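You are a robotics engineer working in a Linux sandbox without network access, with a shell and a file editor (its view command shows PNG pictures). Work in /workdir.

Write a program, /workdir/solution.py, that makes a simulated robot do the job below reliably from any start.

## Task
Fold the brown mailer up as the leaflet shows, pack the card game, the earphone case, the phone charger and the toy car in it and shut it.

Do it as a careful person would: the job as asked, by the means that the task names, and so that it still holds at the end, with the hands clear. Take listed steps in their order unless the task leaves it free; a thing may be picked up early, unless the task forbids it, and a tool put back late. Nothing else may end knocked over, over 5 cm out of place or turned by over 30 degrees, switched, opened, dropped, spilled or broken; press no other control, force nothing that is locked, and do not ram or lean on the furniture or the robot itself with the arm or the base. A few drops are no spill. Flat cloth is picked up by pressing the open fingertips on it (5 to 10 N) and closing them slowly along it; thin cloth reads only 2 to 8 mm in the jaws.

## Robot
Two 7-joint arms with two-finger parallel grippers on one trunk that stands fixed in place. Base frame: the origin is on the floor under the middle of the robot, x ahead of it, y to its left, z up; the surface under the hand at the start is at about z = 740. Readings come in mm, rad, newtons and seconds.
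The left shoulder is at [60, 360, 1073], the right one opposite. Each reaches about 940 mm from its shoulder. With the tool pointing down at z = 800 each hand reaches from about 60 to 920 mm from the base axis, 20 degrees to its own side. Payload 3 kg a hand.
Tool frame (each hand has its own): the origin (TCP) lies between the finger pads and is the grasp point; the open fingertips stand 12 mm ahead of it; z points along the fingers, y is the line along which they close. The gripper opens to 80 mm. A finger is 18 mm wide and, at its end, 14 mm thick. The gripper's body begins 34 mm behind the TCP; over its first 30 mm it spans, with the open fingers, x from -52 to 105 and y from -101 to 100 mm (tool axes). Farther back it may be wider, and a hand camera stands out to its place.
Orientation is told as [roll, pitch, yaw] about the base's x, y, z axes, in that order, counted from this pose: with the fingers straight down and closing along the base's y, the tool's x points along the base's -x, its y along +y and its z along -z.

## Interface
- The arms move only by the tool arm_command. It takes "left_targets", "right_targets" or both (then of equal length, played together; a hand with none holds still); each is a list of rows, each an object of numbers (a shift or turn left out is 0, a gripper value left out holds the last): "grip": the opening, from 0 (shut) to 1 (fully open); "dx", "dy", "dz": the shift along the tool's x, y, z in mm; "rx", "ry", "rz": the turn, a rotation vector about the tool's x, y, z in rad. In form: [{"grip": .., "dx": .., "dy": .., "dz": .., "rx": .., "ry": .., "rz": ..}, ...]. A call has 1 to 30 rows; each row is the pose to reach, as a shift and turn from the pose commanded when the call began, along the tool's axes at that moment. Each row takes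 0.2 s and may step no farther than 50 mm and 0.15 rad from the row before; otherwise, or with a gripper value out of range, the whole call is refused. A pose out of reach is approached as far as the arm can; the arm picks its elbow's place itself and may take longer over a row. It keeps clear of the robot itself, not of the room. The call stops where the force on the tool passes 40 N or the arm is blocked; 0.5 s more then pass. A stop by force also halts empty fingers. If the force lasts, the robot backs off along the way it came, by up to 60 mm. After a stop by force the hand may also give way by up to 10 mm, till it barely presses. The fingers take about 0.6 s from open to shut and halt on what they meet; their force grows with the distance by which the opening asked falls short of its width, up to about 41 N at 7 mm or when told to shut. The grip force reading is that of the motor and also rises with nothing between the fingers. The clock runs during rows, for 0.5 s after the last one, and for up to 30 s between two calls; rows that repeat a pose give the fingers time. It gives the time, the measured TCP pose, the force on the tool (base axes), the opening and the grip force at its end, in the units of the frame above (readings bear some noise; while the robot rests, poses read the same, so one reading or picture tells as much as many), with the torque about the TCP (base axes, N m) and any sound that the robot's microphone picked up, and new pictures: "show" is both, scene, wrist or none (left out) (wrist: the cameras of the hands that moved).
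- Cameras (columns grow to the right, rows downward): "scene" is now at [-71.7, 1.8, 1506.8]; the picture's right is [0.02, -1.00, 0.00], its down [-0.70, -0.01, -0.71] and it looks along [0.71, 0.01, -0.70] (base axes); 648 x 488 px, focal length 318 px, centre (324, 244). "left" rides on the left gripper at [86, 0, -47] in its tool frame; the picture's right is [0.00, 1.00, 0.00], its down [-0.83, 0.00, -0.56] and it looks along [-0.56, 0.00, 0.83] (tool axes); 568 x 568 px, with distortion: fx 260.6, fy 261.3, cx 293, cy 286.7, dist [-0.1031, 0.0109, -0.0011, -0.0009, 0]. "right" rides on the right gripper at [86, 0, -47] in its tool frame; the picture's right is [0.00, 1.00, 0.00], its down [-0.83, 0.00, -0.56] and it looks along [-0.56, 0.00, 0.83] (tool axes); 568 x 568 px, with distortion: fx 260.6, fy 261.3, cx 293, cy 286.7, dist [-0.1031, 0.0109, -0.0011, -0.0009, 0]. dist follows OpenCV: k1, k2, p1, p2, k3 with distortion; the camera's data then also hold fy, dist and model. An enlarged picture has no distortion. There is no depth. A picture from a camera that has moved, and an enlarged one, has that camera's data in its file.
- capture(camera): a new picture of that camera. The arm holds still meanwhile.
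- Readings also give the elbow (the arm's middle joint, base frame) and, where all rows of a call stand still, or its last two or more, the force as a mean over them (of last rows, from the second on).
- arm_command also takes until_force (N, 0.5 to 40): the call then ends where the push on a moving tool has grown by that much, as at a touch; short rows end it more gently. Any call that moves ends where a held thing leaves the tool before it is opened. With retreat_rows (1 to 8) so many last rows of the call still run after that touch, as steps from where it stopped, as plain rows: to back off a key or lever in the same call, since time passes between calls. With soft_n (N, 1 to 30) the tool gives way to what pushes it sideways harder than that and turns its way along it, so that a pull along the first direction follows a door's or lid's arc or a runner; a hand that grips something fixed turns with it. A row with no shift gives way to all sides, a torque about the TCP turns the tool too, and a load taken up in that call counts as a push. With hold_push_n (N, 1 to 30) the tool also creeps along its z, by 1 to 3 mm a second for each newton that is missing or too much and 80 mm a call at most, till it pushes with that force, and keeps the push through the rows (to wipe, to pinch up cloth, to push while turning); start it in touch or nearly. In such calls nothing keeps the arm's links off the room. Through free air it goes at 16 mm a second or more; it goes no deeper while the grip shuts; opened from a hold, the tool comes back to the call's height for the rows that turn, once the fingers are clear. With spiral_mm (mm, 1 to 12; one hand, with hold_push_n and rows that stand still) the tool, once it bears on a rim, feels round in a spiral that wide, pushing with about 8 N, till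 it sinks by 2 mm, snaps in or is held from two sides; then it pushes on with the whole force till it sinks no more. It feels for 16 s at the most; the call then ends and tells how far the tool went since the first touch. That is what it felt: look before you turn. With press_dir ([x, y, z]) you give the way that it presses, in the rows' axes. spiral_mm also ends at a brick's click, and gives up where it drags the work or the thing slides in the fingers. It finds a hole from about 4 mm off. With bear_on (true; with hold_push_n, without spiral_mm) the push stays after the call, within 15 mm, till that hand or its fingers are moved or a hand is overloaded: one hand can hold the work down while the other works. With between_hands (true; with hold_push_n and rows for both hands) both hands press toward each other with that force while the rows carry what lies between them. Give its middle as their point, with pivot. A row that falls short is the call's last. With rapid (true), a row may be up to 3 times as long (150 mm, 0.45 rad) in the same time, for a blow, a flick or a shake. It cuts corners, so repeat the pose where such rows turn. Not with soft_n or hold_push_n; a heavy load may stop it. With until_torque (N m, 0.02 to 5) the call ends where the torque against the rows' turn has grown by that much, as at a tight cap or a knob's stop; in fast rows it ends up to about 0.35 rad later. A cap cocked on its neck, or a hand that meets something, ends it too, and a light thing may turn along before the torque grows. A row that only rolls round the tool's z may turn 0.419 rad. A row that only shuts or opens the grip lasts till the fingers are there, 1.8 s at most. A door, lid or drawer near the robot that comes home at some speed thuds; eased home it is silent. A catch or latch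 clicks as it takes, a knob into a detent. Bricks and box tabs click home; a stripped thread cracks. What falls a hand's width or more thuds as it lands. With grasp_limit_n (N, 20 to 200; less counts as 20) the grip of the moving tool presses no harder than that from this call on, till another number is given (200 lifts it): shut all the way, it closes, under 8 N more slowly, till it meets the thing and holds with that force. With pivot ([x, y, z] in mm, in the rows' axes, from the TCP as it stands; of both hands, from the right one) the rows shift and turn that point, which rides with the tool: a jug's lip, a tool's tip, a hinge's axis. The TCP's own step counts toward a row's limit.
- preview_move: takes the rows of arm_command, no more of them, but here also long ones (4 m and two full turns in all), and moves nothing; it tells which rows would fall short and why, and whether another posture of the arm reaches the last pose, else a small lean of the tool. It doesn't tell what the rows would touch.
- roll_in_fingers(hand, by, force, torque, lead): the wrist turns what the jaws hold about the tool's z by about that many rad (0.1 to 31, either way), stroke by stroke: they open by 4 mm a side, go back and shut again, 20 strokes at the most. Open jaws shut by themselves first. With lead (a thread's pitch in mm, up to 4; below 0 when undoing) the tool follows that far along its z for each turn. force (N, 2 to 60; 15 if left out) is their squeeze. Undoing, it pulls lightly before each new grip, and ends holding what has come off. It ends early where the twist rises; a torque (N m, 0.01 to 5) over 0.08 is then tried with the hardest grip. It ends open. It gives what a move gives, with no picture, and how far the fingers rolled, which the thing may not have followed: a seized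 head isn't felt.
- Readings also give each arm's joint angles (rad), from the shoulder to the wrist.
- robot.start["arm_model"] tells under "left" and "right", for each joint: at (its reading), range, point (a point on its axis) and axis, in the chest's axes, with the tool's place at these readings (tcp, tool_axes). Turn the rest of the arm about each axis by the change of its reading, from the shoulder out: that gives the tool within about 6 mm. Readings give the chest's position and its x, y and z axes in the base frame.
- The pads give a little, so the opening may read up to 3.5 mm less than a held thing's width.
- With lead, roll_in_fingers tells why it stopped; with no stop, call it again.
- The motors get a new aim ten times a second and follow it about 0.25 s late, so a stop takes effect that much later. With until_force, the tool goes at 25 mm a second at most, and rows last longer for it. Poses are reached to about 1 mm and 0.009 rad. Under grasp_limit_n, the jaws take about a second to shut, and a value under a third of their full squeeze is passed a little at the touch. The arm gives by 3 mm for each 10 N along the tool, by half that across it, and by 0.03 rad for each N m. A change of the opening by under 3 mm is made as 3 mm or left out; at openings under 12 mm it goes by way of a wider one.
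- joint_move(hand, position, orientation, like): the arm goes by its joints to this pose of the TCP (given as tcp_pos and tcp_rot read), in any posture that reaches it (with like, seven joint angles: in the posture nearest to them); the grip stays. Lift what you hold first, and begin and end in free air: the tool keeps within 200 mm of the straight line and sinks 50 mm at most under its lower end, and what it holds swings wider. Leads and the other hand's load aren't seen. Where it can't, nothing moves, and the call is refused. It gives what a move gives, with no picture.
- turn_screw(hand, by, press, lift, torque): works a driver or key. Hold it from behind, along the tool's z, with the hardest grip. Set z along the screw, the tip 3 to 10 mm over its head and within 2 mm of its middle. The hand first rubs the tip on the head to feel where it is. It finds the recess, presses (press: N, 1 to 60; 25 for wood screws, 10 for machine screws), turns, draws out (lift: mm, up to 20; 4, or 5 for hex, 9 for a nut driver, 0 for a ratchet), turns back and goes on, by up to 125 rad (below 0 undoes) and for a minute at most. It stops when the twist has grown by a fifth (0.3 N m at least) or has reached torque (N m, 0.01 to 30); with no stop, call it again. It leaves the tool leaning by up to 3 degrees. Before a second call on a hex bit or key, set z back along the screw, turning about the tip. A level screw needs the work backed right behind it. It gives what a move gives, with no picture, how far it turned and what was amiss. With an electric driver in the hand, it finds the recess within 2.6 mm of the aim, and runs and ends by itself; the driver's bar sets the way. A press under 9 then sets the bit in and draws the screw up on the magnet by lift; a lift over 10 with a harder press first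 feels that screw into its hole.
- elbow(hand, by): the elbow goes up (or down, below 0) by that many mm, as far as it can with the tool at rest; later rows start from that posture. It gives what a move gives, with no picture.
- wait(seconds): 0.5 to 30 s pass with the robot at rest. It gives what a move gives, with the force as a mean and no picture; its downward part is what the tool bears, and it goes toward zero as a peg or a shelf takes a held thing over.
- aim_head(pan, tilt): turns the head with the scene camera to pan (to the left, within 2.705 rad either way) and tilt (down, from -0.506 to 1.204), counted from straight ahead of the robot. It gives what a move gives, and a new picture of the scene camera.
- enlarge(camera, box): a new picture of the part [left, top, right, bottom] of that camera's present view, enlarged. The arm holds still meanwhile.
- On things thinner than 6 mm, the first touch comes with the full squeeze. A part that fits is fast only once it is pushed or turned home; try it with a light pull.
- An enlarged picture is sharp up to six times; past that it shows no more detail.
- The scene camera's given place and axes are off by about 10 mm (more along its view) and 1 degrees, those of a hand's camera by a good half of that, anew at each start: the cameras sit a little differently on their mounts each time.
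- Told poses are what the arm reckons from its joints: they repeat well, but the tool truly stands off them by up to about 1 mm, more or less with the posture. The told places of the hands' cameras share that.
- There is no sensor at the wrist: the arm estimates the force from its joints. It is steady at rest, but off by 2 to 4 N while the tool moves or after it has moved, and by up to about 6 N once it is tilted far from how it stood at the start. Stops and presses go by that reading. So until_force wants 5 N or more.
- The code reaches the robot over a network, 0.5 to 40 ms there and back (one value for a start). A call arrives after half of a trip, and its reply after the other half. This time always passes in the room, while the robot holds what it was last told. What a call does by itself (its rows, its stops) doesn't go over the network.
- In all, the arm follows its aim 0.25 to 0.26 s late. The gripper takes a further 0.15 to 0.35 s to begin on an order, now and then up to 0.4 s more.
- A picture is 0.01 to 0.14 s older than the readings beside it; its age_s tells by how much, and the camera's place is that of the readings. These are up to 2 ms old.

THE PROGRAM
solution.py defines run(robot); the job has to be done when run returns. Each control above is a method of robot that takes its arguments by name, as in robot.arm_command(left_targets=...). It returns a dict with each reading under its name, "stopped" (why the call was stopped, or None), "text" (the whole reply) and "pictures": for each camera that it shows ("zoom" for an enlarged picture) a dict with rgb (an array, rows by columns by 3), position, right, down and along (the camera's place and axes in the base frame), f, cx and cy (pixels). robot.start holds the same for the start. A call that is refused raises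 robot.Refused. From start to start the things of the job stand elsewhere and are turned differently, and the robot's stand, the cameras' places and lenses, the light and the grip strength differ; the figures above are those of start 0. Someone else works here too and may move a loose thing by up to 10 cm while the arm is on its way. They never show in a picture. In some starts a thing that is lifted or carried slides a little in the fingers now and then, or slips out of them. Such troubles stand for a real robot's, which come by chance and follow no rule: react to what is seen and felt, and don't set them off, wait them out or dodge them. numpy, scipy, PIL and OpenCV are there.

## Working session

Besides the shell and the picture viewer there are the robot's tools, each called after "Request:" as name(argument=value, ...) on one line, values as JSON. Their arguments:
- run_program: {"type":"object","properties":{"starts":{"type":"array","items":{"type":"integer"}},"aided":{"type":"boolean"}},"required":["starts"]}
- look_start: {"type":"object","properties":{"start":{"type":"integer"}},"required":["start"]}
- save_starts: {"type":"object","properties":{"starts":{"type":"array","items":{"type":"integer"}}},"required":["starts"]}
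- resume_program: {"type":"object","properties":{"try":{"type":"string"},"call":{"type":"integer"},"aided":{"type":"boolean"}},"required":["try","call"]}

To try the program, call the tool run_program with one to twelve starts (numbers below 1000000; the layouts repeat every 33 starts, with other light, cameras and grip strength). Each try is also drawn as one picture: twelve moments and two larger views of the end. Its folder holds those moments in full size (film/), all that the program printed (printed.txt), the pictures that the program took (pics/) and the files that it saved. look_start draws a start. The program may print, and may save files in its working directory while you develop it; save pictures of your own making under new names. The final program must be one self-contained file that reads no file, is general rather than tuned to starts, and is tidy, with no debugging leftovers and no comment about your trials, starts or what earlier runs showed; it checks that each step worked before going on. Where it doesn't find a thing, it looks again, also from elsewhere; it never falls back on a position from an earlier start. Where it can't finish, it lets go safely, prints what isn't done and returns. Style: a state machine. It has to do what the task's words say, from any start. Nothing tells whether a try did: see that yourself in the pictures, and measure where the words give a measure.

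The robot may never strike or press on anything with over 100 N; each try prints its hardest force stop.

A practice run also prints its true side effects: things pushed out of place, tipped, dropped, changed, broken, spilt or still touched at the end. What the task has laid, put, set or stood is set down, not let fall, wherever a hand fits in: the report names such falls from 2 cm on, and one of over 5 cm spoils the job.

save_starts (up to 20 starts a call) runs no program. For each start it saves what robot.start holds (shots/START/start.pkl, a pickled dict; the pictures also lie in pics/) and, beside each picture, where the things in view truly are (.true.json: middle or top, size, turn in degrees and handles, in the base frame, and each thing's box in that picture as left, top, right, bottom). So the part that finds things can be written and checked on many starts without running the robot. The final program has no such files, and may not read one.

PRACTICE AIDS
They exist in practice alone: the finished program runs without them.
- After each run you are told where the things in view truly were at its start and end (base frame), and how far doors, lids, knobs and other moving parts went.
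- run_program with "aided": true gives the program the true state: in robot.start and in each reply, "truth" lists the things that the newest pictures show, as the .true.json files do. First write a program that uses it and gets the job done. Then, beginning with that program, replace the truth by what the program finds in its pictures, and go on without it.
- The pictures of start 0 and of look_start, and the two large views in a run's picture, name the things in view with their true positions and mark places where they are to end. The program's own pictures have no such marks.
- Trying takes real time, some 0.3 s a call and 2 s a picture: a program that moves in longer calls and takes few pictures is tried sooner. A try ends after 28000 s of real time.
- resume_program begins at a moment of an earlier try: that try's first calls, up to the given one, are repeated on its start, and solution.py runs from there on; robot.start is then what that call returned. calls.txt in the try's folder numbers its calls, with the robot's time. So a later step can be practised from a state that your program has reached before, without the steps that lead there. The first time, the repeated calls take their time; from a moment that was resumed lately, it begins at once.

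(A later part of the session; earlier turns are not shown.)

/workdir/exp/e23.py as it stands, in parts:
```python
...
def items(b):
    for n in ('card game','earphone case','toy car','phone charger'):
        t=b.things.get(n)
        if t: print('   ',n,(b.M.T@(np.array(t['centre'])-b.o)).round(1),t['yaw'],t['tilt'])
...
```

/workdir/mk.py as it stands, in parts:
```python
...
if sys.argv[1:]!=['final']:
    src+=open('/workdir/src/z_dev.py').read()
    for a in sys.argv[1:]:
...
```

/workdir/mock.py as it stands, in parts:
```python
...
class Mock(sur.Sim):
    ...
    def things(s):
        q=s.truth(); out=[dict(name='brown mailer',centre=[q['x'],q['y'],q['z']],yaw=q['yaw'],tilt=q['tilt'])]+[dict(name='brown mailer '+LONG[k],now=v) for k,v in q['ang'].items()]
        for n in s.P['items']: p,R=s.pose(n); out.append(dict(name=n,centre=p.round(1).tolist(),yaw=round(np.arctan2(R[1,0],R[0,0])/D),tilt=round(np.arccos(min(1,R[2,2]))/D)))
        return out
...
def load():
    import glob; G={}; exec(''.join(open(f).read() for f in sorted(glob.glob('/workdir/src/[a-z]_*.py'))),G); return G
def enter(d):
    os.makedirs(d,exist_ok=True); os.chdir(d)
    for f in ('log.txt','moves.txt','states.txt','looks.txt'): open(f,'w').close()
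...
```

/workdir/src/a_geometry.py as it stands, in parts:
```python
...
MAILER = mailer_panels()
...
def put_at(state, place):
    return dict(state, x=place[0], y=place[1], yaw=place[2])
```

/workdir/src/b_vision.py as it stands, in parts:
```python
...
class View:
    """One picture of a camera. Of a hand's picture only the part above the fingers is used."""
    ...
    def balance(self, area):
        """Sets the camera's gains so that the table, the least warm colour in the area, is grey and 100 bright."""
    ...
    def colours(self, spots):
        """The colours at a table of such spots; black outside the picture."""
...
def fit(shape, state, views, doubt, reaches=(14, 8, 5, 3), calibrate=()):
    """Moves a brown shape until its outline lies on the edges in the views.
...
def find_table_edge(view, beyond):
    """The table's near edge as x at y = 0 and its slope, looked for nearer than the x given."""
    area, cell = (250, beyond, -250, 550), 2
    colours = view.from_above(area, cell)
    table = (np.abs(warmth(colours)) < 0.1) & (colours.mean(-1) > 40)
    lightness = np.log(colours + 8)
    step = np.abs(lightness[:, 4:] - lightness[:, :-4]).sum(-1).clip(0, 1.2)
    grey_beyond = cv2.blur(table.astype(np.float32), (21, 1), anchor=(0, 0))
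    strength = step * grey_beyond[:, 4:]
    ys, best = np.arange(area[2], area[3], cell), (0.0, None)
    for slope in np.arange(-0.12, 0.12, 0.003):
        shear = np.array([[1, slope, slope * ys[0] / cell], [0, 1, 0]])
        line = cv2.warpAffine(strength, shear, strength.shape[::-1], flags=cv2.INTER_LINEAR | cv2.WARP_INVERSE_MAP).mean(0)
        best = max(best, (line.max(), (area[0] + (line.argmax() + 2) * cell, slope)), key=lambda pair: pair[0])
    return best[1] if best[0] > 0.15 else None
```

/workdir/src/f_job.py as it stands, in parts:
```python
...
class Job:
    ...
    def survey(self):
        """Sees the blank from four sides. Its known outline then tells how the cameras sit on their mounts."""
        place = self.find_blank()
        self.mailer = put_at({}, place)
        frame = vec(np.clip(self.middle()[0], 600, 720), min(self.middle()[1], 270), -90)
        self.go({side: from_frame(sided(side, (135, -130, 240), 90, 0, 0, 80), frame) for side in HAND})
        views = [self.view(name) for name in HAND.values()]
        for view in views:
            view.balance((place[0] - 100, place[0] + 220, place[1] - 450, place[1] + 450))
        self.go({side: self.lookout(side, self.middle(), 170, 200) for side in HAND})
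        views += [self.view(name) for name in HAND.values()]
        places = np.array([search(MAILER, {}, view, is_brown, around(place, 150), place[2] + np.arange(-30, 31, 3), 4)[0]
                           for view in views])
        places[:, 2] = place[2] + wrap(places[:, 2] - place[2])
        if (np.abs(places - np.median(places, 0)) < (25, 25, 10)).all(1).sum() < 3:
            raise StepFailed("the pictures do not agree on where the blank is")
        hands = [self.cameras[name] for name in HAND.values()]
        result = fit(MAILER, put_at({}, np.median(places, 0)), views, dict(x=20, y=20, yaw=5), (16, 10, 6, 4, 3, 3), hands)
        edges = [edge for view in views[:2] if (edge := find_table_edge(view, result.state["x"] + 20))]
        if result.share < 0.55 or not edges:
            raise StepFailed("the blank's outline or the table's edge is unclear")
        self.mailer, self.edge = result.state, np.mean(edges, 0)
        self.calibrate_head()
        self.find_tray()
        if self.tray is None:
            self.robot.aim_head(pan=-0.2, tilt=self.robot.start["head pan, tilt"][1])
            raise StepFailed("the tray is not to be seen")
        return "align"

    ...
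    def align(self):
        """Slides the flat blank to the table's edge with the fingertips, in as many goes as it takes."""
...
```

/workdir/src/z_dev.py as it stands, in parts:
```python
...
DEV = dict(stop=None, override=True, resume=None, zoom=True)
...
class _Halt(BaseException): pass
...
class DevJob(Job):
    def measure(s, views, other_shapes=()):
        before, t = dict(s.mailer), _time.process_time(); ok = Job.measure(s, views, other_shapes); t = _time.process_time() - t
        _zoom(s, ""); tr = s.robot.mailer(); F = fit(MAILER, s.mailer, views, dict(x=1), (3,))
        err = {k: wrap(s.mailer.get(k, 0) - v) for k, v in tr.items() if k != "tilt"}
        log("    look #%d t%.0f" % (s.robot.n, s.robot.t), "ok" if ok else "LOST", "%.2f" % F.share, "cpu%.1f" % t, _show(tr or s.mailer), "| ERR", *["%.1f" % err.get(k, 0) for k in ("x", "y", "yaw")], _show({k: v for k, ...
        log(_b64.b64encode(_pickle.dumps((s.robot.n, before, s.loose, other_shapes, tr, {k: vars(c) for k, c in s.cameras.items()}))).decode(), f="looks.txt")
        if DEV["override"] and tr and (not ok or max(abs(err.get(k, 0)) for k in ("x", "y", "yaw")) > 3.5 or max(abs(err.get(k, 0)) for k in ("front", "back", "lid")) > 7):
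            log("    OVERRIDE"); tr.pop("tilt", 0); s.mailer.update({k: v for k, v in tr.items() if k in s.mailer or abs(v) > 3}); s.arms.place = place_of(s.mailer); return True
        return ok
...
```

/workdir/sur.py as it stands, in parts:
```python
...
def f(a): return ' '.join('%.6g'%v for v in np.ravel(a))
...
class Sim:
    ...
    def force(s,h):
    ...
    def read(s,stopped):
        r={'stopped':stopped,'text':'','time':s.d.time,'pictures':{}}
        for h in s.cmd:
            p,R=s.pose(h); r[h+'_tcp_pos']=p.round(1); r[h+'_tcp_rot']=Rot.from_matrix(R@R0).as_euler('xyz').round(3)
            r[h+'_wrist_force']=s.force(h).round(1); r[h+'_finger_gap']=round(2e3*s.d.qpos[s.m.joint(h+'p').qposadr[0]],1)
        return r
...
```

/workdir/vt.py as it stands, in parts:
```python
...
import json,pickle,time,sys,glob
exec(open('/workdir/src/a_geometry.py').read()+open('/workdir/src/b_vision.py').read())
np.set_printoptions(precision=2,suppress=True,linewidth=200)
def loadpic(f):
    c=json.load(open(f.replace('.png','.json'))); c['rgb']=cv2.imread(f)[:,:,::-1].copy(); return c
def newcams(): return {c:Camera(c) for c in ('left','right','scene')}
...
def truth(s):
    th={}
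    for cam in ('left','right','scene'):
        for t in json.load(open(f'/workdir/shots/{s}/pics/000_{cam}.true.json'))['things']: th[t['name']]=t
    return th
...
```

```bash
cd /workdir && python - <<'E'
p='src/b_vision.py'; s=open(p).read()
s=s.replace("strength = step * grey_beyond[:, 4:]","strength = step * grey_beyond[:, 4:] * np.roll(colours.any(-1), 3, 1)[:, :-4]")
open(p,'w').write(s)
p='src/f_job.py'; s=open(p).read()
s=s.replace("if result.share < 0.55 or not edges:","if result.share < 0.55 or len(edges) < 2 or abs(np.subtract(*edges) @ (1, 200)) > 10:")
open(p,'w').write(s)
p='src/z_dev.py'; s=open(p).read()
s=s.replace("""        if DEV["override"] and tr and (not ok""","""        if tr.get("tilt", 0) > 25: raise _Halt()
        if DEV["override"] and tr and (not ok""")
open(p,'w').write(s)
E
cat > v7.py <<'E'
from vt import *
for s in (0,7,9,11,16,18):
    m=truth(s)['brown mailer']['centre']; C=newcams(); V=[View(C[n],loadpic(f'runs/037_start{s}/pics/{f}_{n}.png')) for f,n in (('002','left'),('003','right'),('006','left'),('007','right'))]
    for v in V[:2]: v.balance((m[0]-100,m[0]+220,m[1]-450,m[1]+450))
    F=fit(MAILER,put_at({},(m[0]+5,m[1]-5,truth(s)['brown mailer']['yaw']+2)),V,dict(x=20,y=20,yaw=5),(16,10,6,4,3,3),[C['left'],C['right']])
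    print(s,'%.2f'%F.share,[np.array(find_table_edge(v,m[0]+20))*(1,200) for v in V[:2]])
E
python v7.py
(time timeout 500 python mock.py 16 > o1.txt 2>&1 & time timeout 500 python mock.py 7 > o2.txt 2>&1; wait); cut -c1-260 o1.txt; echo ======; cut -c1-260 o2.txt
```

```text
0 0.77 [array([528.,   0.]), array([530. ,  -1.8])]
7 0.81 [array([530. ,  -1.2]), array([530. ,  -1.2])]
9 0.82 [array([482.,   0.]), array([478.,   0.])]
11 0.86 [array([430.,   0.]), array([428. ,   1.8])]
16 0.92 [array([428.,   0.]), array([426. ,   0.6])]
18 0.91 [array([426.,   0.]), array([430.,   0.])]
Trouble with laying the blank at the table's edge: a hand was stopped: stopped: force
The mailer is folded, packed and shut.
SURVEY  #0 t0
ALIGN  #9 t6 edge [426.   -0.3] tray [646.  -4.  20.]
      TXT 12 ['stopped: force']
    FAILED StepFailed: a hand was stopped: stopped: force
    failed #14 t16 g-0/-0 x=493 y=293 yaw=-48
    look #20 t22 ok 0.99 cpu0.2 x=486 y=290 yaw=-48 | ERR -0.2 0.1 -0.0 
ALIGN  #20 t22 edge [426.   -0.3] tray [646.  -4.  20.]
    look #27 t32 ok 0.99 cpu0.3 x=480 y=229 yaw=-9 | ERR 0.0 0.0 0.1 
    look #34 t40 ok 1.00 cpu0.2 x=458 y=221 | ERR -0.0 0.0 0.0 
FRONT  #34 t40
    look #43 t59 ok 0.87 cpu0.5 front=82 x=458 y=222 | ERR 0.1 0.0 0.1 Lfrea=-4 Rfrea=-4
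BACK  #43 t59
      touch left.box>tuck:8 left.box>lid:3 left.box>Lw:2 right.pilot>tuck:2 right.box>lid:8 right.box>tuck:2
    look #55 t94 ok 0.91 cpu0.7 front=80 back=87 lid=-12 x=464 y=210 | ERR 0.3 0.0 0.2 Lbaea=-9 Rbaea=-5
LEFT_SIDE  #55 t94
    station [ 567.1  330.  -100. ] tray [646.  -4.  20.]
    look #65 t112 ok 0.99 cpu0.8 front=82 back=70 lid=-16 x=567 y=331 yaw=-99 | ERR -0.2 -0.1 0.1 
    fold_ears #74 t136 g30/2 front=89 back=83 lid=-16 Lfrea=92 Lbaea=84 x=569 y=332 yaw=-100
      TXT 77 ['heard: click, click']
    roll_side #78 t147 g9/2 front=90 back=83 lid=-13 Lfrea=91 Lbaea=91 Lwa=89 Lto=90 Linwa=90 x=567 y=331 yaw=-100
    look #84 t153 ok 0.84 cpu0.8 front=85 back=84 lid=-12 Lfrea=90 Lbaea=91 Lwa=90 Lto=90 Linwa=90 x=566 y=331 yaw=-100 | ERR -0.6 0.5 0.2 back=5 lid=-9 Lto=-8 Linwa=8
    OVERRIDE
RIGHT_SIDE  #84 t153
    station [ 527.1  300.  -115. ] tray [646.  -4.  20.]
    look #94 t167 ok 0.97 cpu0.7 front=85 back=84 lid=-12 Lfrea=90 Lbaea=91 Lwa=90 Lto=90 Linwa=90 x=527 y=302 yaw=-114 | ERR -0.2 0.3 -0.0 
      TXT 101 ['stopped: touch']
      touch right.box>Rw:6 right.box>lid:1
    fold_ears #103 t191 g2/30 front=88 back=90 lid=-19 Lfrea=90 Lbaea=89 Lwa=90 Lto=90 Linwa=90 Rfrea=92 Rbaea=90 Rwi=4 x=531 y=300 yaw=-113
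      TXT 106 ['heard: click, click']
    roll_side #107 t201 g2/9 front=89 back=88 lid=-19 Lfrea=90 Lbaea=89 Lwa=90 Lto=90 Linwa=90 Rfrea=90 Rbaea=89 Rwa=90 Rto=90 Rinwa=90 Rwi=4 x=529 y=302 yaw=-114
    look #113 t209 ok 0.86 cpu0.7 front=85 back=88 lid=-19 Lfrea=90 Lbaea=89 Lwa=90 Lto=90 Linwa=90 Rfrea=90 Rbaea=89 Rwa=90 Rto=90 Rinwa=90 Rwi=4 x=529 y=302 yaw=-114 | ERR -0.5 0.3 -0.2 Rto=-8 Rinwa=8
PACK  #113 t209
    station [517.1 270.  -70. ] tray [646.  -4.  20.]
    look #123 t222 ok 0.97 cpu0.7 front=85 back=85 lid=-18 Lfrea=90 Lbaea=89 Lwa=90 Lto=90 Linwa=90 Rfrea=90 Rbaea=89 Rwa=90 Rto=90 Rinwa=90 Rwi=4 x=518 y=270 yaw=-71 | ERR -0.8 -0.3 0.3 lid=-4 Rto=-8 Rinwa=8
    spot #126 card game [668.9  58.1 104. ] ([669.0, 58.0, 753.5], 14, 0) ERR [0.1 0.1] 0
    spot #126 earphone case [594.   31.3 104. ] ([594.0, 30.0, 755.0], 105, 0) ERR [ 1.3 -0.3] -1
    spot #126 toy car [701.4 -38.6 110. ] ([701.0, -39.0, 754.5], 115, 0) ERR [ 0.2 -0.5] -5
    spot #126 phone charger [621.5 -61.8  98. ] ([621.0, -62.0, 755.0], 99, 0) ERR [ 0.1 -0.5] -1
    spot #128 card game [668.5  57.7 104. ] ([669.0, 58.0, 753.5], 14, 0) ERR [-0.2  0.6] 0
      touch right.palm>Lt:2
    look #139 t245 ok 0.96 cpu5.6 front=85 back=85 lid=-18 Lfrea=90 Lbaea=89 Lwa=90 Lto=90 Linwa=90 Rfrea=90 Rbaea=89 Rwa=90 Rto=90 Rinwa=90 Rwi=4 x=518 y=270 yaw=-71 | ERR 0.1 0.0 0.1 Rto=-8 Rinwa=8
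    spot #139 card game [507.4 302.7  20. ] ([507.3, 302.5, 751.3], -70, 0) ERR [0.2 0.2] 0
PACK 1 #140 t247
    spot #143 earphone case [593.6  30.9 104. ] ([594.0, 30.0, 755.0], 105, 0) ERR [1.  0.2] -1
    look #154 t265 ok 0.92 cpu4.6 front=85 back=85 lid=-18 Lfrea=89 Lbaea=89 Lwa=90 Lto=90 Linwa=90 Rfrea=90 Rbaea=89 Rwa=90 Rto=90 Rinwa=90 Rwi=4 x=518 y=270 yaw=-70 | ERR -0.0 0.4 0.0 Rto=-8 Rinwa=8
    spot #154 earphone case [530.6 238.3  20. ] ([530.1, 238.1, 752.8], 21, 0) ERR [0.5 0. ] -1
PACK 2 #155 t267
    spot #158 toy car [701. -39. 116.] ([701.0, -39.0, 754.5], 115, 0) ERR [ 0. -0.] 1
    look #169 t286 ok 0.97 cpu2.9 front=85 back=85 lid=-18 Lfrea=89 Lbaea=89 Lwa=90 Lto=90 Linwa=90 Rfrea=90 Rbaea=89 Rwa=90 Rto=90 Rinwa=90 Rwi=4 x=518 y=270 yaw=-70 | ERR 0.1 0.2 0.0 Rto=-8 Rinwa=8
    spot #169 toy car [508.3 302.9  20. ] ([508.2, 302.7, 769.3], 19, 0) ERR [0.1 0.2] 1
PACK 3 #170 t287
    spot #173 phone charger [620.3 -60.6 100. ] ([621.0, -62.0, 755.0], 99, 0) ERR [1.5 0.5] 1
    look #184 t305 ok 0.91 cpu3.1 front=85 back=85 lid=-18 Lfrea=89 Lbaea=89 Lwa=90 Lto=90 Linwa=90 Rfrea=90 Rbaea=89 Rwa=90 Rto=90 Rinwa=90 Rwi=4 x=518 y=270 yaw=-71 | ERR -0.1 0.4 0.0 Rto=-8 Rinwa=8
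    spot #184 phone charger [530.5 240.   18. ] ([529.6, 239.2, 772.8], 18, 0) ERR [1.1 0.5] 0
    look #189 t309 ok 0.97 cpu0.7 front=85 back=85 lid=-18 Lfrea=89 Lbaea=89 Lwa=90 Lto=90 Linwa=90 Rfrea=90 Rbaea=89 Rwa=90 Rto=90 Rinwa=90 Rwi=4 x=518 y=270 yaw=-71 | ERR -0.1 0.1 -0.0 Rto=-8 Rinwa=8
SHUT 4 #189 t309
    station [547.1 220.  -95. ] tray [646.  -4.  20.]
    look #199 t322 ok 0.93 cpu0.7 front=85 back=85 lid=-16 Lfrea=89 Lbaea=89 Lwa=90 Lto=90 Linwa=90 Rfrea=90 Rbaea=89 Rwa=90 Rto=90 Rinwa=90 Rwi=4 x=546 y=225 yaw=-92 | ERR 0.1 0.0 -0.0 Rto=-8 Rinwa=8
    fold_wings #211 t348 g3/3 front=85 back=85 lid=4 Lfrea=89 Lbaea=89 Lwa=90 Lto=90 Linwa=90 Lwi=180 Rfrea=90 Rbaea=89 Rwa=90 Rto=90 Rinwa=90 Rwi=179 x=539 y=237 yaw=-92
    fold_tuck #216 t360 g50/38 front=85 back=85 lid=6 tuck=110 Lfrea=89 Lbaea=89 Lwa=90 Lto=90 Linwa=90 Lwi=105 Rfrea=90 Rbaea=89 Rwa=90 Rto=90 Rinwa=90 Rwi=101 x=539 y=237 yaw=-92
    look #224 t378 ok 0.93 cpu0.4 front=85 back=90 lid=92 tuck=87 Lfrea=89 Lbaea=89 Lwa=90 Lto=90 Linwa=90 Lwi=104 Rfrea=90 Rbaea=89 Rwa=90 Rto=90 Rinwa=90 Rwi=101 x=545 y=237 yaw=-92 | ERR -0.5 0.0 0.0 lid=-6 Lwi=-4 Rto=-8 Rinwa=8

IK ['r t11 [507, 305, 756] -0.9', 'r t11 [499, 319, 756] -0.9', 'r t12 [497, 324, 756] -0.9', 'r t281 [509, 303, 810] 0.0', 'r t282 [509, 303, 782] -0.9', 'r t283 [509, 303, 774] -0.9', 'r t284 [509, 303, 782] -0.9', 'r t285 [509, 303, 821] 0.1']
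======
Trouble with laying the blank at the table's edge: a hand was stopped: stopped: force
Trouble with folding the left side: a hand was stopped: stopped: force
Trouble with packing the four things: a hand was stopped: stopped: force
halted
SURVEY  #0 t0
ALIGN  #9 t6 edge [527.   -0.3] tray [790.  28.  76.]
      TXT 12 ['stopped: force']
    FAILED StepFailed: a hand was stopped: stopped: force
    failed #14 t13 g-0/80 x=617 y=320 yaw=-29
    look #20 t18 ok 1.00 cpu0.3 x=612 y=320 yaw=-29 | ERR -0.1 -0.0 -0.0 
ALIGN  #20 t18 edge [527.   -0.3] tray [790.  28.  76.]
    look #28 t29 ok 1.00 cpu0.3 x=589 y=292 yaw=-30 | ERR -0.1 -0.1 -0.0 
    look #35 t37 ok 1.00 cpu0.4 x=566 y=264 yaw=-3 | ERR 0.1 -0.1 0.0 
    look #42 t46 ok 1.00 cpu0.2 x=558 y=261 | ERR 0.0 -0.1 -0.0 
FRONT  #42 t46
    look #51 t64 ok 0.97 cpu0.4 front=82 x=558 y=262 | ERR 0.1 -0.1 0.0 
BACK  #51 t64
      touch left.box>tuck:11 left.box>lid:3 left.box>Lw:2 right.pilot>tuck:2 right.box>lid:6 right.box>tuck:2
    look #63 t99 ok 0.83 cpu0.9 front=80 back=87 lid=-12 x=564 y=250 yaw=3 | ERR -0.1 -0.0 0.0 Lbaea=-8 Rbaea=-6
LEFT_SIDE  #63 t99
    station [ 597.8  110.  -100. ] tray [790.  28.  76.]
      TXT 68 ['stopped: force']
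    FAILED StepFailed: a hand was stopped: stopped: force
    failed #69 t112 g2/80 front=91 back=67 lid=-18 x=565 y=311 yaw=-63
    look #75 t118 LOST 0.01 cpu0.6 front=82 back=67 lid=-18 x=566 y=311 yaw=-63 | ERR -1.9 -61.7 66.1 back=22 Lbaea=-8 Rbaea=-6 y=-62 yaw=66
    OVERRIDE
LEFT_SIDE  #75 t118
    station [ 597.8  100.  -100. ] tray [790.  28.  76.]
    look #85 t133 ok 0.92 cpu0.6 front=82 back=67 lid=-19 x=598 y=102 yaw=-100 | ERR 0.0 -0.2 0.0 
    fold_ears #94 t157 g30/2 front=90 back=83 lid=-17 Lfrea=92 Lbaea=84 x=599 y=101 yaw=-101
      TXT 97 ['heard: click, click']
    roll_side #98 t167 g9/2 front=91 back=83 lid=-13 Lfrea=91 Lbaea=90 Lwa=90 Lto=90 Linwa=90 x=597 y=99 yaw=-101
    look #104 t174 ok 0.78 cpu0.7 front=85 back=83 lid=-12 Lfrea=90 Lbaea=90 Lwa=90 Lto=89 Linwa=90 x=597 y=101 yaw=-100 | ERR -0.7 0.6 0.2 back=6 lid=-10 Lto=-7 Linwa=8
    OVERRIDE
RIGHT_SIDE  #104 t174
    station [ 597.8   60.  -100. ] tray [790.  28.  76.]
    look #114 t187 ok 0.85 cpu0.7 front=85 back=83 lid=-12 Lfrea=90 Lbaea=90 Lwa=90 Lto=89 Linwa=90 x=597 y=62 yaw=-100 | ERR 0.1 0.3 0.0 
      TXT 121 ['stopped: touch']
      touch right.box>Rw:7 right.box>lid:1
    fold_ears #123 t211 g2/30 front=88 back=90 lid=-18 Lfrea=90 Lbaea=89 Lwa=90 Lto=90 Linwa=90 Rfrea=89 Rbaea=90 Rwi=4 x=598 y=61 yaw=-99
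      TXT 126 ['heard: click, click']
    roll_side #127 t221 g2/9 front=89 back=87 lid=-19 Lfrea=90 Lbaea=89 Lwa=90 Lto=90 Linwa=90 Rfrea=89 Rbaea=90 Rwa=90 Rto=90 Rinwa=90 Rwi=4 x=594 y=63 yaw=-100
    look #133 t228 ok 0.86 cpu0.8 front=85 back=86 lid=-19 Lfrea=90 Lbaea=89 Lwa=90 Lto=90 Linwa=90 Rfrea=89 Rbaea=90 Rwa=90 Rto=90 Rinwa=90 Rwi=4 x=594 y=62 yaw=-100 | ERR -0.9 0.2 -0.1 Rto=-8 Rinwa=8
PACK  #133 t228
    station [617.8 210.  -65. ] tray [790.  28.  76.]
    look #143 t243 ok 0.94 cpu0.7 front=85 back=85 lid=-18 Lfrea=90 Lbaea=89 Lwa=90 Lto=90 Linwa=90 Rfrea=89 Rbaea=90 Rwa=90 Rto=90 Rinwa=90 Rwi=4 x=616 y=211 yaw=-65 | ERR -0.1 0.0 0.1 Rto=-8 Rinwa=8
    spot #146 card game [752.9  79.2 -20. ] ([753.0, 79.0, 753.5], 71, 0) ERR [ 0.2 -0.2] -1
    spot #146 earphone case [735.5   1.  -20. ] ([735.0, 1.0, 755.0], 162, 0) ERR [-0.5 -0.2] -2
    spot #146 toy car [848.9  53.4 -10. ] ([852.0, 53.0, 754.5], 172, 0) ERR [3.1 0. ] -2
    spot #146 phone charger [827.  -26.5 -24. ] ([827.0, -27.0, 755.0], 156, 0) ERR [ 0.2 -0.5] 0
    spot #148 card game [753.3  78.8 -20. ] ([753.0, 79.0, 753.5], 71, 0) ERR [-0.3  0.1] -1
      TXT 154 ['stopped: force']
    FAILED StepFailed: a hand was stopped: stopped: force
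      touch right.palm>Rw:18 right.palm>F:4 right.palm>Ro:36
    failed #155 t259 g80/45 front=86 back=85 lid=-13 Lfrea=89 Lbaea=89 Lwa=90 Lto=90 Linwa=90 Rfrea=89 Rbaea=90 Rwa=90 Rto=90 Rinwa=90 x=602 y=382 yaw=-102 tilt=76
    look #161 t265 LOST 0.01 cpu0.7 front=85 back=85 lid=-11 Lfrea=89 Lbaea=89 Lwa=90 Lto=90 Linwa=90 Rfrea=89 Rbaea=90 Rwa=90 Rto=90 Rinwa=90 x=604 y=386 yaw=-102 tilt=77 | ERR 12.5 -175.1 37.0 lid=-11 Rto=-8 Rinwa=8 x=12 y=-175 yaw=37

IK ['r t248 [753, 80, 863] -1.0', 'r t249 [753, 80, 809] -1.0', 'r t250 [753, 80, 770] -1.0', 'r t252 [753, 80, 771] -1.0', 'r t253 [753, 80, 799] -1.0', 'r t254 [753, 80, 800] -1.0', 'r t255 [753, 80, 801] -1.0', 'r t257 [603, 242, 834] 0.0', 'r t258 [603, 24
real	1m35.436s
user	1m34.145s
sys	0m0.407s

real	2m31.574s
user	2m27.225s
sys	0m3.810s
```

```bash
cd /workdir; cat ik.py | cut -c1-220; python - <<'E'
import pickle,numpy as np
np.set_printoptions(precision=0,suppress=True,linewidth=200)
for i,L in enumerate(pickle.load(open('lay.pkl','rb'))):
    P=np.array([p[:2] for p in L['items'].values()])
    print(i,min((428,478,528),key=lambda e:abs(e-L['edge'])),'m',L['m'],'tray',L['tray'],'R',np.linalg.norm(P-(60,-360),axis=1),'L',np.linalg.norm(P-(60,360),axis=1))
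E
```

```text
import numpy as np,pickle
from scipy.spatial.transform import Rotation as Rot
AM=pickle.load(open('/workdir/shots/0/start.pkl','rb'))['arm_model']
CH=np.array([0,0,1073.])
def rot(ax,a):
    a=np.asarray(a,float); return Rot.from_rotvec(a.reshape(-1,1)*ax).as_matrix().reshape(a.shape+(3,3))
class Arm:
    def __init__(s,h):
        m=AM[h]; at=np.array(m['at']); s.lim=np.array(m['range']); P=np.array(m['point']); A=np.array(m['axis']); A/=np.linalg.norm(A,axis=1)[:,None]
        tcp=np.array(m['tcp']); Rt=np.array(m['tool_axes']).T
        for i in range(7):
            R=rot(A[i],-at[i]); c=P[i].copy()
            P[i+1:]=(P[i+1:]-c)@R.T+c; A[i+1:]=A[i+1:]@R.T; tcp=R@(tcp-c)+c; Rt=R@Rt
        s.P=P+CH; s.A=A; s.tcp=tcp+CH; u,_,v=np.linalg.svd(Rt); s.Rt=u@v
    def fk(s,q):
        R=np.eye(3); t=np.zeros(3); pts=[]; axs=[]
        for i in range(7):
            pts.append(R@s.P[i]+t); axs.append(R@s.A[i]); Ri=rot(s.A[i],q[i]); t=t+R@(s.P[i]-Ri@s.P[i]); R=R@Ri
        return R@s.tcp+t,R@s.Rt,np.array(pts),np.array(axs)
    def jac(s,q):
        p,R,pts,ax=s.fk(q); return p,R,np.vstack([np.cross(ax,p-pts).T/300,ax.T]),pts
    def track(s,q,p,R,it=6,home=None,gain=.0):
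        for _ in range(it):
            p0,R0,J,pts=s.jac(q); e=np.r_[(p-p0)/300,Rot.from_matrix(R@R0.T).as_rotvec()]
            if np.abs(e).max()<3e-4 and _>0: break
            mar=np.minimum(q-s.lim[:,0],s.lim[:,1]-q); w=np.clip(mar/.35,.02,1)
            Jw=J*w; Ji=w[:,None]*(Jw.T@np.linalg.inv(Jw@Jw.T+1e-4*np.eye(6)))
            push=np.where(q-s.lim[:,0]<s.lim[:,1]-q,1,-1)*np.clip(1-mar/.4,0,1)*.1
            if home is not None: push=push+gain*(home-q)
            dq=Ji@e+(np.eye(7)-np.linalg.pinv(J)@J)@push; dq*=min(1,.25/np.abs(dq).max()) if np.abs(dq).max()>0 else 1
            q=np.clip(q+dq,s.lim[:,0],s.lim[:,1])
        p0,R0,pts,_=s.fk(q); return q,np.linalg.norm(p-p0),Rot.from_matrix(R@R0.T).magnitude(),pts
    def solve(s,p,R,n=72):
        """all postures, sampled over joint 7: rows q, and elbow points"""
        q7=np.linspace(*s.lim[6],n); A,P=s.A,s.P; S=P[0]; W0=P[4]
        G=R@s.Rt.T; t=p-G@s.tcp; R7=rot(A[6],-q7); R6=G@R7
        W=(R7@(W0-P[6])+P[6])@G.T+t; d=np.linalg.norm(W-S,axis=1)
        a=S-P[3]; b=W0-P[3]; la,lb=np.linalg.norm(a),np.linalg.norm(b); c=(la*la+lb*lb-d*d)/(2*la*lb); ok=abs(c)<1
        a0=np.arctan2(np.cross(b,a)@A[3],a@b)%(2*np.pi); q4=a0-np.arccos(np.clip(c,-1,1))
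        R4=rot(A[3],q4); v=np.einsum('nji,j->ni',R4,a)-b; v/=np.linalg.norm(v,axis=1)[:,None]
        u=np.einsum('nji,nj->ni',R6,S-W)/d[:,None]
        al=v@A[4]; be=u@A[5]; g2=1-al*al-be*be; ok&=g2>0; out=[]
        ang=lambda ax,x,y:np.arctan2(np.cross(x,y)@ax,(x*y).sum(1)-(x@ax)*(y@ax))
        for sg in (1,-1):
            z=al[:,None]*A[4]+be[:,None]*A[5]+sg*np.sqrt(np.clip(g2,0,1))[:,None]*np.cross(A[4],A[5])
            q6=ang(A[5],u,z); q5=ang(A[4],z,v); q6=(q6+1.5)%(2*np.pi)-1.5
            R3=R6@rot(A[5],-q6)@rot(A[4],-q5)@R4.transpose(0,2,1)
            z3=R3@A[2]; E=S+R3@(P[3]-S)
            for s2 in (1,-1):
                q2=s2*np.arccos(np.clip(z3@A[2],-1,1)); R2=rot(A[1],q2); q1=ang(A[0],R2@A[2],z3)
                q3=ang(A[2],np.tile(A[1],(n,1)),(R2.transpose(0,2,1)@rot(A[0],-q1)@R3)@A[1])
                out.append(np.c_[q1,q2,q3,q4,q5,q6,q7,E][ok])
        out=np.vstack(out); return out[:,:7],out[:,7:]
    def margin(s,p,R):
        q,E=s.solve(p,R)
        if not len(q): return -1,None
        m=np.minimum(q-s.lim[:,0],s.lim[:,1]-q); m[:,3]=np.minimum(q[:,3]-.62,m[:,3]*2); m=m.min(1)
        side=np.sign(s.P[0,1]); nat=(abs(q[:,4])<1.9)&(abs(q[:,2])<1.9)&(E[:,2]>1060)&(side*E[:,1]>100)
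        m=np.where(nat,m,-.9); k=m.argmax(); return m[k],q[k]
ARM={h:Arm(h) for h in ('left','right')}
if __name__=='__main__':
    np.set_printoptions(precision=2,suppress=True,linewidth=200)
    for h,a in ARM.items():
        print(a.P,a.A,a.tcp,a.Rt); q=np.array([.5,.4,-.2,2.4,1.2,.5,-2.3]); p,R,pts,_=a.fk(q); print(p,pts[3])
        Q,E=a.solve(p,R); k=np.abs(Q-q).sum(1).argmin(); print(Q[k],E[k],a.fk(Q[k])[0],a.margin(p,R))
0 528 m [711. 263.  32.] tray [ 690. -213.  -29.] R [712. 654. 584. 646.] L [883. 804. 823. 904.]
1 428 m [ 601.  210. -100.] tray [ 652. -155.  118.] R [571. 586. 681. 672.] L [729. 805. 842. 767.]
2 428 m [654. 127. -40.] tray [ 653. -224.   45.] R [620. 550. 601. 671.] L [783. 785. 881. 884.]
3 428 m [608.  56.   3.] tray [ 709. -308. -146.] R [644. 710. 667. 590.] L [976. 987. 893. 874.]
4 428 m [656. 186.  12.] tray [ 706. -169.  136.] R [610. 654. 737. 702.] L [792. 872. 882. 800.]
5 428 m [606. 231. -96.] tray [ 641. -105.  -93.] R [665. 695. 613. 570.] L [809. 762. 681. 730.]
6 478 m [687.  45.  35.] tray [ 712. -252.  -41.] R [727. 677. 597. 650.] L [936. 855. 855. 939.]
7 528 m [697. 344. -26.] tray [792.  26.  76.] R [820. 765. 836. 893.] L [748. 765. 859. 849.]
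8 478 m [651. 183.  38.] tray [ 657. -140. -131.] R [627. 694. 653. 576.] L [830. 829. 733. 727.]
9 478 m [640. 240. -19.] tray [746. -96.  81.] R [715. 673. 757. 800.] L [761. 796. 885. 855.]
10 478 m [678. 263.  11.] tray [670.  -5. 155.] R [642. 692. 769. 728.] L [678. 757. 750. 667.]
11 428 m [615. 218. -11.] tray [ 729. -232.   42.] R [693. 623. 672. 743.] L [850. 842. 937. 951.]
12 428 m [547. 221. -98.] tray [ 646. -122.   98.] R [596. 577. 670. 693.] L [695. 758. 823. 767.]
13 478 m [619. 233. -99.] tray [ 626. -131.  134.] R [550. 583. 671. 646.] L [706. 786. 797. 716.]
14 428 m [544. 226. -76.] tray [ 611. -185.  -37.] R [643. 598. 514. 564.] L [810. 731. 741. 824.]
15 428 m [569. 243. -57.] tray [ 596. -165.   -5.] R [628. 558. 512. 589.] L [752. 690. 750. 815.]
16 428 m [562. 345. -93.] tray [646.  -3.  19.] R [739. 661. 635. 717.] L [680. 628. 702. 755.]
17 428 m [599. 222. -44.] tray [ 733. -180. -171.] R [653. 733. 745. 663.] L [876. 926. 858. 797.]
18 428 m [639. 239. -70.] tray [ 712. -144. -145.] R [665. 739. 717. 634.] L [862. 883. 794. 763.]
19 428 m [589. 134.  39.] tray [ 603. -225.  -10.] R [618. 546. 502. 580.] L [803. 738. 796. 863.]
```

```bash
cd /workdir && sed -n 60,182p sur.py | cut -c1-240
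```

```text
            B+=f'<body name="{n}" pos="{x/1e3} {y/1e3} {z/1e3}" euler="0 0 {w}"><freejoint/><geom name="{n}" type="box" size="{f(np.array(sz)/2e3)}" mass="{m}" friction=".6" rgba="{c} 1"/></body>'
    e=P['edge']/1e3
    return f'''<mujoco><option timestep=".001" integrator="implicitfast" cone="elliptic" impratio="10" noslip_iterations="{P['noslip']}"/>
    <default><geom solref=".004 1" solimp=".98 .999 .0005" rgba=".9 .9 .9 1" friction=".5"/></default><asset>{''.join(A)}</asset>
    <worldbody><geom name="table" type="box" pos="{e+.4} .3 .725" size=".4 .8 .015" friction="{P['mu']}" rgba=".5 .56 .56 1"/>{B}</worldbody><equality>{E}</equality><actuator>{ACT}</actuator></mujoco>'''
DEF=dict(pose=(600,150,0),edge=420,k=.175,band=.143,keep=.556,mu=.55,muf=1.1,mup=.6,dens=180,neg=-179,grip=41,items={},noslip=2,creep=12)
class Sim:
    class Refused(Exception): pass
    def __init__(s,**kw):
        s.P=dict(DEF,**kw); s.m=m=mujoco.MjModel.from_xml_string(xml(s.P)); s.d=d=mujoco.MjData(m)
        s.adr=np.array([m.joint(n).qposadr[0] for n in PAN]); s.cmd={}; s.aim={}; s.g={}
        for h,y in (('left',300),('right',-250)):
            s.cmd[h]=(np.array([560.,y,1050]),R0.copy()); s.aim[h]=[s.cmd[h][0].copy(),Rot.from_matrix(R0)]; s.g[h]=80
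            a=m.joint(h).qposadr[0]; d.qpos[a:a+3]=s.cmd[h][0]/1e3; d.qpos[a+3:a+7]=np.roll(s.aim[h][1].as_quat(),1)
            for k in 'pm': d.qpos[m.joint(h+k).qposadr[0]]=.04
        s.rest=np.zeros(len(PAN)); s.span=s.rest+15; s.fixed=s.rest>1
        s.frames=[]; s.every=0; s.view=dict(az=-60,el=25,dist=520); s.touch={}; s.peak={h:0 for h in s.cmd}; s.latched=set(); s.track=[]
        if s.P.get('erect'): s.erect(**s.P['erect'])
        s.tick(s.cmd,10); s.start=s.read(None)
    def place(s,h,p,R):
        s.cmd[h]=(p.copy(),R.copy()); s.aim[h]=[p.copy(),Rot.from_matrix(R)]; a=s.m.joint(h).qposadr[0]
        s.d.qpos[a:a+3]=p/1e3; s.d.qpos[a+3:a+7]=np.roll(s.aim[h][1].as_quat(),1); s.tick(s.cmd,1)
    def setang(s,**a):
        for n,v in a.items():
            j=s.m.joint(n).qposadr[0]; s.d.qpos[j]=v*D; s.m.qpos_spring[j]=v*D; i=list(PAN).index(n); s.rest[i]=v; s.span[i]=max(15,abs(v)*1.3)
    def erect(s,lid=-21,**kw):
        fx=[n for n in PAN if n not in ('lid','tuck','Lw','Rw')]; s.setang(lid=lid,**{n:90 for n in fx},**kw)
        for n in fx: s.fixed[list(PAN).index(n)]=True; s.m.joint(n).stiffness[:]=8; s.m.joint(n).damping[:]=.05
        for k in 'LR':
            s.latched.add(k)
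            for j in 'oti': s.d.eq_active[s.m.equality(k+j).id]=1
    def ang(s): return {n:s.d.qpos[a]/D for n,a in zip(PAN,s.adr)}
    def pose(s,n='base'):
        b=s.d.body(n); R=b.xmat.reshape(3,3); return b.xpos*1e3,R
    def force(s,h):
        F=np.zeros(3); c6=np.zeros(6); m,d=s.m,s.d; root=m.body(h).id
        for i in range(d.ncon):
            c=d.contact[i]; r1,r2=m.body_rootid[m.geom_bodyid[c.geom1]],m.body_rootid[m.geom_bodyid[c.geom2]]
            if (r1==root)==(r2==root): continue
            mujoco.mj_contactForce(m,d,i,c6); v=c.frame.reshape(3,3).T@c6[:3]; F+=v if r2==root else -v
            a,b=m.geom(c.geom1).name,m.geom(c.geom2).name
            if r2==root: a,b=b,a
            if a.split('.')[1][:3] not in ('pad','tip','fin') or '.' in b or b=='table' or getattr(s,'all',0): s.touch[a+'>'+b]=max(s.touch.get(a+'>'+b,0),c6[0])
        return F
    def tick(s,goal,n=1,sense=False):
        m,d=s.m,s.d
        for _ in range(n):
            for i,h in enumerate(('left','right')):
                a=s.aim[h]; a[0]+=(goal[h][0]-a[0])*.1
                if _==0 or True: a[1]=a[1]*Rot.from_rotvec((a[1].inv()*Rot.from_matrix(goal[h][1])).as_rotvec()*.1)
                d.mocap_pos[i]=a[0]/1e3; d.mocap_quat[i]=np.roll(a[1].as_quat(),1)
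                d.ctrl[i]+=np.clip((s.g[h]-(7 if s.g[h]==0 else 0))/2e3-d.ctrl[i],-.0007,.0007) if d.time>0 else .04
            mujoco.mj_step(m,d,10)
            th=d.qpos[s.adr]/D; c=s.rest
            f=lambda t:np.minimum(t-33,np.maximum(.482*t-8.4,0))
            c=np.maximum(c,np.where(c>=0,np.maximum(.482*th-8.4,f(th)),f(th))); c=np.minimum(c,np.where(c<=0,np.minimum(.482*th+8.4,-f(-th)),-f(-th)))
            c=c+np.where(th>120,np.maximum(0,.482*th-8.4+s.P['creep']-c),0)*.01/4
            s.span=np.maximum(s.span,abs(th-c)); s.rest=c
            m.qpos_spring[s.adr]=np.where(s.fixed,90,th-15*(th-c)/s.span)*D
            A=dict(zip(PAN,th))
            for k in 'LR':
                if k not in s.latched and A[k+'o']>84 and A[k+'o']+A[k+'t']+A[k+'i']>265:
                    s.latched.add(k)
                    for j in 'oti': d.eq_active[m.equality(k+j).id]=1
            if s.every and round(d.time*100)%round(s.every*100)==0: s.snap('%.1f'%d.time)
    def read(s,stopped):
        r={'stopped':stopped,'text':'','time':s.d.time,'pictures':{}}
        for h in s.cmd:
            p,R=s.pose(h); r[h+'_tcp_pos']=p.round(1); r[h+'_tcp_rot']=Rot.from_matrix(R@R0).as_euler('xyz').round(3)
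            r[h+'_wrist_force']=s.force(h).round(1); r[h+'_finger_gap']=round(2e3*s.d.qpos[s.m.joint(h+'p').qposadr[0]],1)
        return r
    def arm_command(s,left_targets=None,right_targets=None,until_force=None,show=None,grasp_limit_n=None,**kw):
        rows={h:t for h,t in (('left',left_targets),('right',right_targets)) if t}; n=len(next(iter(rows.values())))
        assert n<=30; base=dict(s.cmd); stopped=None; F0={h:s.force(h) for h in rows}
        if grasp_limit_n:
            for h in rows: s.m.actuator_forcerange[s.m.actuator(h).id]=np.array([-2,2])*min(grasp_limit_n,s.P['grip'])
        for k in range(n):
            prev=dict(s.cmd); new=dict(s.cmd); sub=4
            for h in rows:
                w=rows[h][k]; p,R=base[h]
                new[h]=(p+R@[w.get(a,0) for a in ('dx','dy','dz')],R@Rot.from_rotvec([w.get(a,0) for a in ('rx','ry','rz')]).as_matrix())
                dist=np.linalg.norm(new[h][0]-prev[h][0])
                assert dist<=50.01 and Rot.from_matrix(prev[h][1].T@new[h][1]).magnitude()<=.1501,(h,k)
                if 'grip' in w:
                    if dist<.01: sub=max(sub,int(abs(w['grip']*80-s.g[h])/7)+2)
                    s.g[h]=w['grip']*80
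                if until_force: sub=max(sub,int(dist/25/.05))
            s.track.append((s.d.time,new))
            for j in range(1,sub+1):
                for u in range(5):
                    fr=(j-1+(u+1)/5)/sub
                    if u in (0,2): s.cmd={h:(prev[h][0]+(new[h][0]-prev[h][0])*fr,prev[h][1]@Rot.from_rotvec(Rot.from_matrix(prev[h][1].T@new[h][1]).as_rotvec()*fr).as_matrix()) for h in new}
                    s.tick(s.cmd)
                for h in s.cmd:
                    F=s.force(h); s.peak[h]=max(s.peak[h],np.linalg.norm(F))
                    if np.linalg.norm(F)>40: stopped='force'
                    if until_force and h in rows and (F0[h]-F)@(new[h][0]-prev[h][0])>until_force*max(1e-6,np.linalg.norm(new[h][0]-prev[h][0])): stopped='touch'
                if stopped: break
            if stopped:
                s.cmd={h:(s.pose(h)[0].copy(),s.pose(h)[1].copy()) if h in rows else s.cmd[h] for h in s.cmd}; break
            s.cmd=new
        s.tick(s.cmd,50); return s.read(stopped)
    def wait(s,seconds): s.tick(s.cmd,int(seconds*100)); return s.read(None)
    def image(s,az,el,dist,at=(0,30,50),size=(400,300),fov=.42):
        p,R=s.pose(); w=np.arctan2(R[1,0],R[0,0]); M=Rot.from_euler('z',w).as_matrix()
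        c=(np.array([p[0],p[1],740])+M@np.array(at,float))/1e3; u=M@[np.cos(el*D)*np.cos(az*D),np.cos(el*D)*np.sin(az*D),np.sin(el*D)]
        o=c+u*dist*3/1e3; rt=np.cross([0,0,1],u); rt/=np.linalg.norm(rt); up=np.cross(u,rt); W,H=size
        X,Y=np.meshgrid(np.linspace(-1,1,W)*fov/3,np.linspace(1,-1,H)*fov/3*H/W)
        v=X[...,None]*rt+Y[...,None]*up-u; gid=np.full((H,W),-1); ds=np.full((H,W),1e9); nm=np.zeros((H,W,3))
        for g,(pts,eq) in enumerate(s.hulls()):
            Rg=s.d.geom_xmat[g].reshape(3,3); q=pts@Rg.T+s.d.geom_xpos[g]-o; z=-q@u
            cx=(q@rt/z/(fov/3)+1)/2*W; cy=H/2-q@up/z/(fov/3)*W/2
            sl=(slice(max(0,int(cy.min())-1),max(0,int(cy.max())+2)),slice(max(0,int(cx.min())-1),max(0,int(cx.max())+2))) if g else (slice(None),slice(None))
            vv=v[sl]
            if not vv.size: continue
            N=eq[:,:3]@Rg.T; den=vv@N.T; t=-(N@(o-s.d.geom_xpos[g])+eq[:,3])/np.where(abs(den)<1e-12,1e-12,den)
            tin=np.where(den<0,t,-1e9); k=tin.argmax(-1); tin=tin.max(-1); ok=(tin<np.where(den>0,t,1e9).min(-1))&(tin<ds[sl])
            ds[sl][ok]=tin[ok]; gid[sl][ok]=g; nm[sl][ok]=N[k[ok]]
        gid=gid.ravel()
        L=u*.6+up*.7+rt*.3; sh=.45+.55*np.abs(nm.reshape(-1,3)@(L/np.linalg.norm(L)))
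        im=np.where(gid[:,None]>=0,s.m.geom_rgba[gid][:,:3]*sh[:,None],.25).reshape(H,W,3); g=gid.reshape(H,W)
        im[:-1,:-1][(g[:-1,:-1]!=g[1:,:-1])|(g[:-1,:-1]!=g[:-1,1:])]*=.45
        return np.ascontiguousarray((im[...,::-1]*255).astype(np.uint8))
```

```bash
cd /workdir && cat > m1.py <<'E'
import mock,sys,numpy as np,cv2,sur
i=int(sys.argv[1]); mock.enter(f'/workdir/mock/{i}'); G=mock.load(); s=mock.Mock(i); job=G['DevJob'](G['Spy'](s)); G['_JOB'][0]=job
job.survey(); s.all=1
tk=s.tick; n=[0]
def tick(*a,**k):
    tk(*a,**k); n[0]+=1
    if n[0]%20==0:
        F={h:s.force(h) for h in s.cmd}
        if max(np.linalg.norm(f) for f in F.values())>1:
            q=s.truth(); print('%.1f'%s.d.time,[f.round(0) for f in F.values()],'%.0f %.0f %.0f t%.1f'%(q['x'],q['y'],q['yaw'],q['tilt']),{k:round(v) for k,v in s.touch.items()}); s.touch={}
s.tick=tick
try: job.align()
except Exception as e: print(e)
E
python m1.py 7 | cut -c1-200 | head -24;  python m1.py 16 | cut -c1-200 | head -40
```

```text
10.5 [array([ 8., -1., 13.]), array([0., 0., 0.])] 696 344 -26 t0.0 {'left.tipm>base': 7}
10.7 [array([ 3., -0.,  6.]), array([0., 0., 0.])] 689 345 -26 t0.0 {'left.tipm>base': 13}
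10.9 [array([1., 0., 1.]), array([0., 0., 0.])] 681 345 -26 t0.0 {'left.tipm>base': 5}
11.3 [array([15.,  3., 26.]), array([0., 0., 0.])] 662 344 -27 t0.0 {'left.tipm>base': 18}
11.5 [array([3., 1., 6.]), array([0., 0., 0.])] 653 342 -27 t0.0 {'left.tipm>base': 6}
11.7 [array([2., 1., 2.]), array([0., 0., 0.])] 644 338 -28 t0.0 {'left.tipm>base': 7}
11.9 [array([13.,  8., 26.]), array([0., 0., 0.])] 635 333 -28 t0.0 {'left.tipm>base': 21}
12.1 [array([4., 3., 7.]), array([0., 0., 0.])] 626 327 -29 t0.0 {'left.tipm>base': 17}
a hand was stopped: stopped: force
8.8 [array([ 5., -6., 13.]), array([ 4., -5., 13.])] 561 346 -93 t0.0 {'left.tipm>B': 13, 'right.tipp>Ro': 8}
9.0 [array([ 0., -0.,  0.]), array([ 0., -1.,  1.])] 557 351 -92 t0.0 {'left.tipm>B': 14, 'right.tipp>Ro': 8}
9.2 [array([0., 0., 0.]), array([ 1., -1.,  2.])] 551 357 -91 t0.0 {'left.tipm>B': 12, 'right.tipp>Ro': 11}
9.4 [array([ 8., -8., 19.]), array([ 1., -3.,  8.])] 546 363 -90 t0.0 {'left.tipm>B': 11, 'right.tipp>Ro': 12}
9.6 [array([ 11., -11.,  27.]), array([0., 0., 0.])] 540 369 -89 t0.0 {'left.tipm>B': 17, 'right.tipp>Ro': 18}
9.8 [array([11., -9., 24.]), array([ 5., -9., 20.])] 535 375 -89 t0.0 {'left.tipm>B': 13, 'right.tipp>Ro': 11}
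10.0 [array([ 5., -5.,  9.]), array([ 3., -4., 14.])] 529 381 -88 t0.0 {'left.tipm>B': 19, 'right.tipp>Ro': 14}
10.2 [array([0., 0., 0.]), array([ 1., -1.,  2.])] 524 387 -87 t0.0 {'left.tipm>B': 0, 'right.tipp>Ro': 11}
10.4 [array([ 7., -6., 15.]), array([ 0., -1.,  2.])] 518 393 -86 t0.0 {'left.tipm>B': 14, 'right.tipp>Ro': 11}
10.6 [array([ 0., -0.,  0.]), array([ 5., -9., 19.])] 512 399 -84 t0.0 {'left.tipm>B': 10, 'right.tipp>Ro': 14}
10.8 [array([0., 0., 0.]), array([ 6., -9., 19.])] 506 405 -83 t0.0 {'left.tipm>B': 1, 'right.tipp>Ro': 14}
11.0 [array([ 0., -0.,  0.]), array([ 0., -1.,  3.])] 500 411 -82 t0.0 {'left.tipm>B': 7, 'right.tipp>Ro': 15}
11.2 [array([0., 0., 0.]), array([ 0., -1.,  1.])] 494 415 -80 t0.0 {'right.tipp>Ro': 7, 'left.tipm>B': 1}
11.4 [array([ 6., -4., 12.]), array([ 5., -7., 16.])] 489 419 -79 t0.0 {'left.tipm>B': 6, 'right.tipp>Ro': 16, 'left.tipm>LBe': 2}
11.6 [array([ 6., -3., 12.]), array([ 3., -5., 10.])] 483 423 -77 t0.0 {'left.tipm>B': 13, 'left.tipm>LBe': 7, 'right.tipp>Ro': 9}
12.0 [array([3., 1., 2.]), array([ 2., -2.,  9.])] 471 427 -73 t0.0 {'left.tipm>B': 12, 'right.tipp>Ro': 11, 'left.tipm>LBe': 6}
12.2 [array([0., 0., 0.]), array([-0.,  1.,  2.])] 469 427 -71 t0.0 {'left.tipm>B': 12, 'left.tipm>LBe': 3, 'right.tipp>Ro': 4, 'left.tipm>base': 4}
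12.8 [array([ 4.,  8., 17.]), array([-2.,  3.,  3.])] 464 411 -65 t0.0 {'left.tipm>base': 17, 'left.tipm>B': 6, 'right.tipp>Ro': 12}
13.0 [array([-0., -0.,  0.]), array([-2.,  3.,  6.])] 465 400 -63 t0.0 {'left.tipm>base': 4, 'right.tipp>Ro': 16, 'left.tipm>B': 0}
13.2 [array([-0.,  2.,  1.]), array([-1.,  1.,  3.])] 467 389 -60 t0.0 {'left.tipm>base': 11, 'left.tipm>B': 0, 'right.tipp>Ro': 19}
13.4 [array([0., 0., 0.]), array([-1.,  1.,  3.])] 469 379 -59 t0.0 {'left.tipm>base': 15, 'right.tipp>Ro': 15}
13.6 [array([ 0.,  9., 18.]), array([-2.,  3.,  3.])] 471 368 -57 t0.0 {'left.tipm>base': 21, 'right.tipp>Ro': 18}
13.8 [array([-0.,  7., 13.]), array([0., 0., 0.])] 474 357 -56 t0.0 {'left.tipm>base': 16, 'right.tipp>Ro': 14}
14.0 [array([ 0., 11., 20.]), array([-2.,  2.,  2.])] 477 345 -54 t0.0 {'left.tipm>base': 20, 'right.tipp>Ro': 2}
14.2 [array([0., 0., 0.]), array([-1.,  1.,  2.])] 481 333 -53 t0.0 {'left.tipm>base': 1, 'right.tipp>Ro': 3}
14.6 [array([-1.,  7., 18.]), array([-3.,  5.,  5.])] 488 310 -50 t0.0 {'left.tipm>base': 19, 'right.tipp>Ro': 20}
15.3 [array([-1.,  6., 11.]), array([0., 0., 0.])] 492 297 -49 t0.0 {'left.tipm>base': 11, 'right.tipp>Ro': 8}
15.5 [array([0., 0., 0.]), array([-8., 15., 15.])] 493 292 -48 t0.0 {'left.tipm>base': 24, 'right.tipp>Ro': 15}
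a hand was stopped: stopped: force
```

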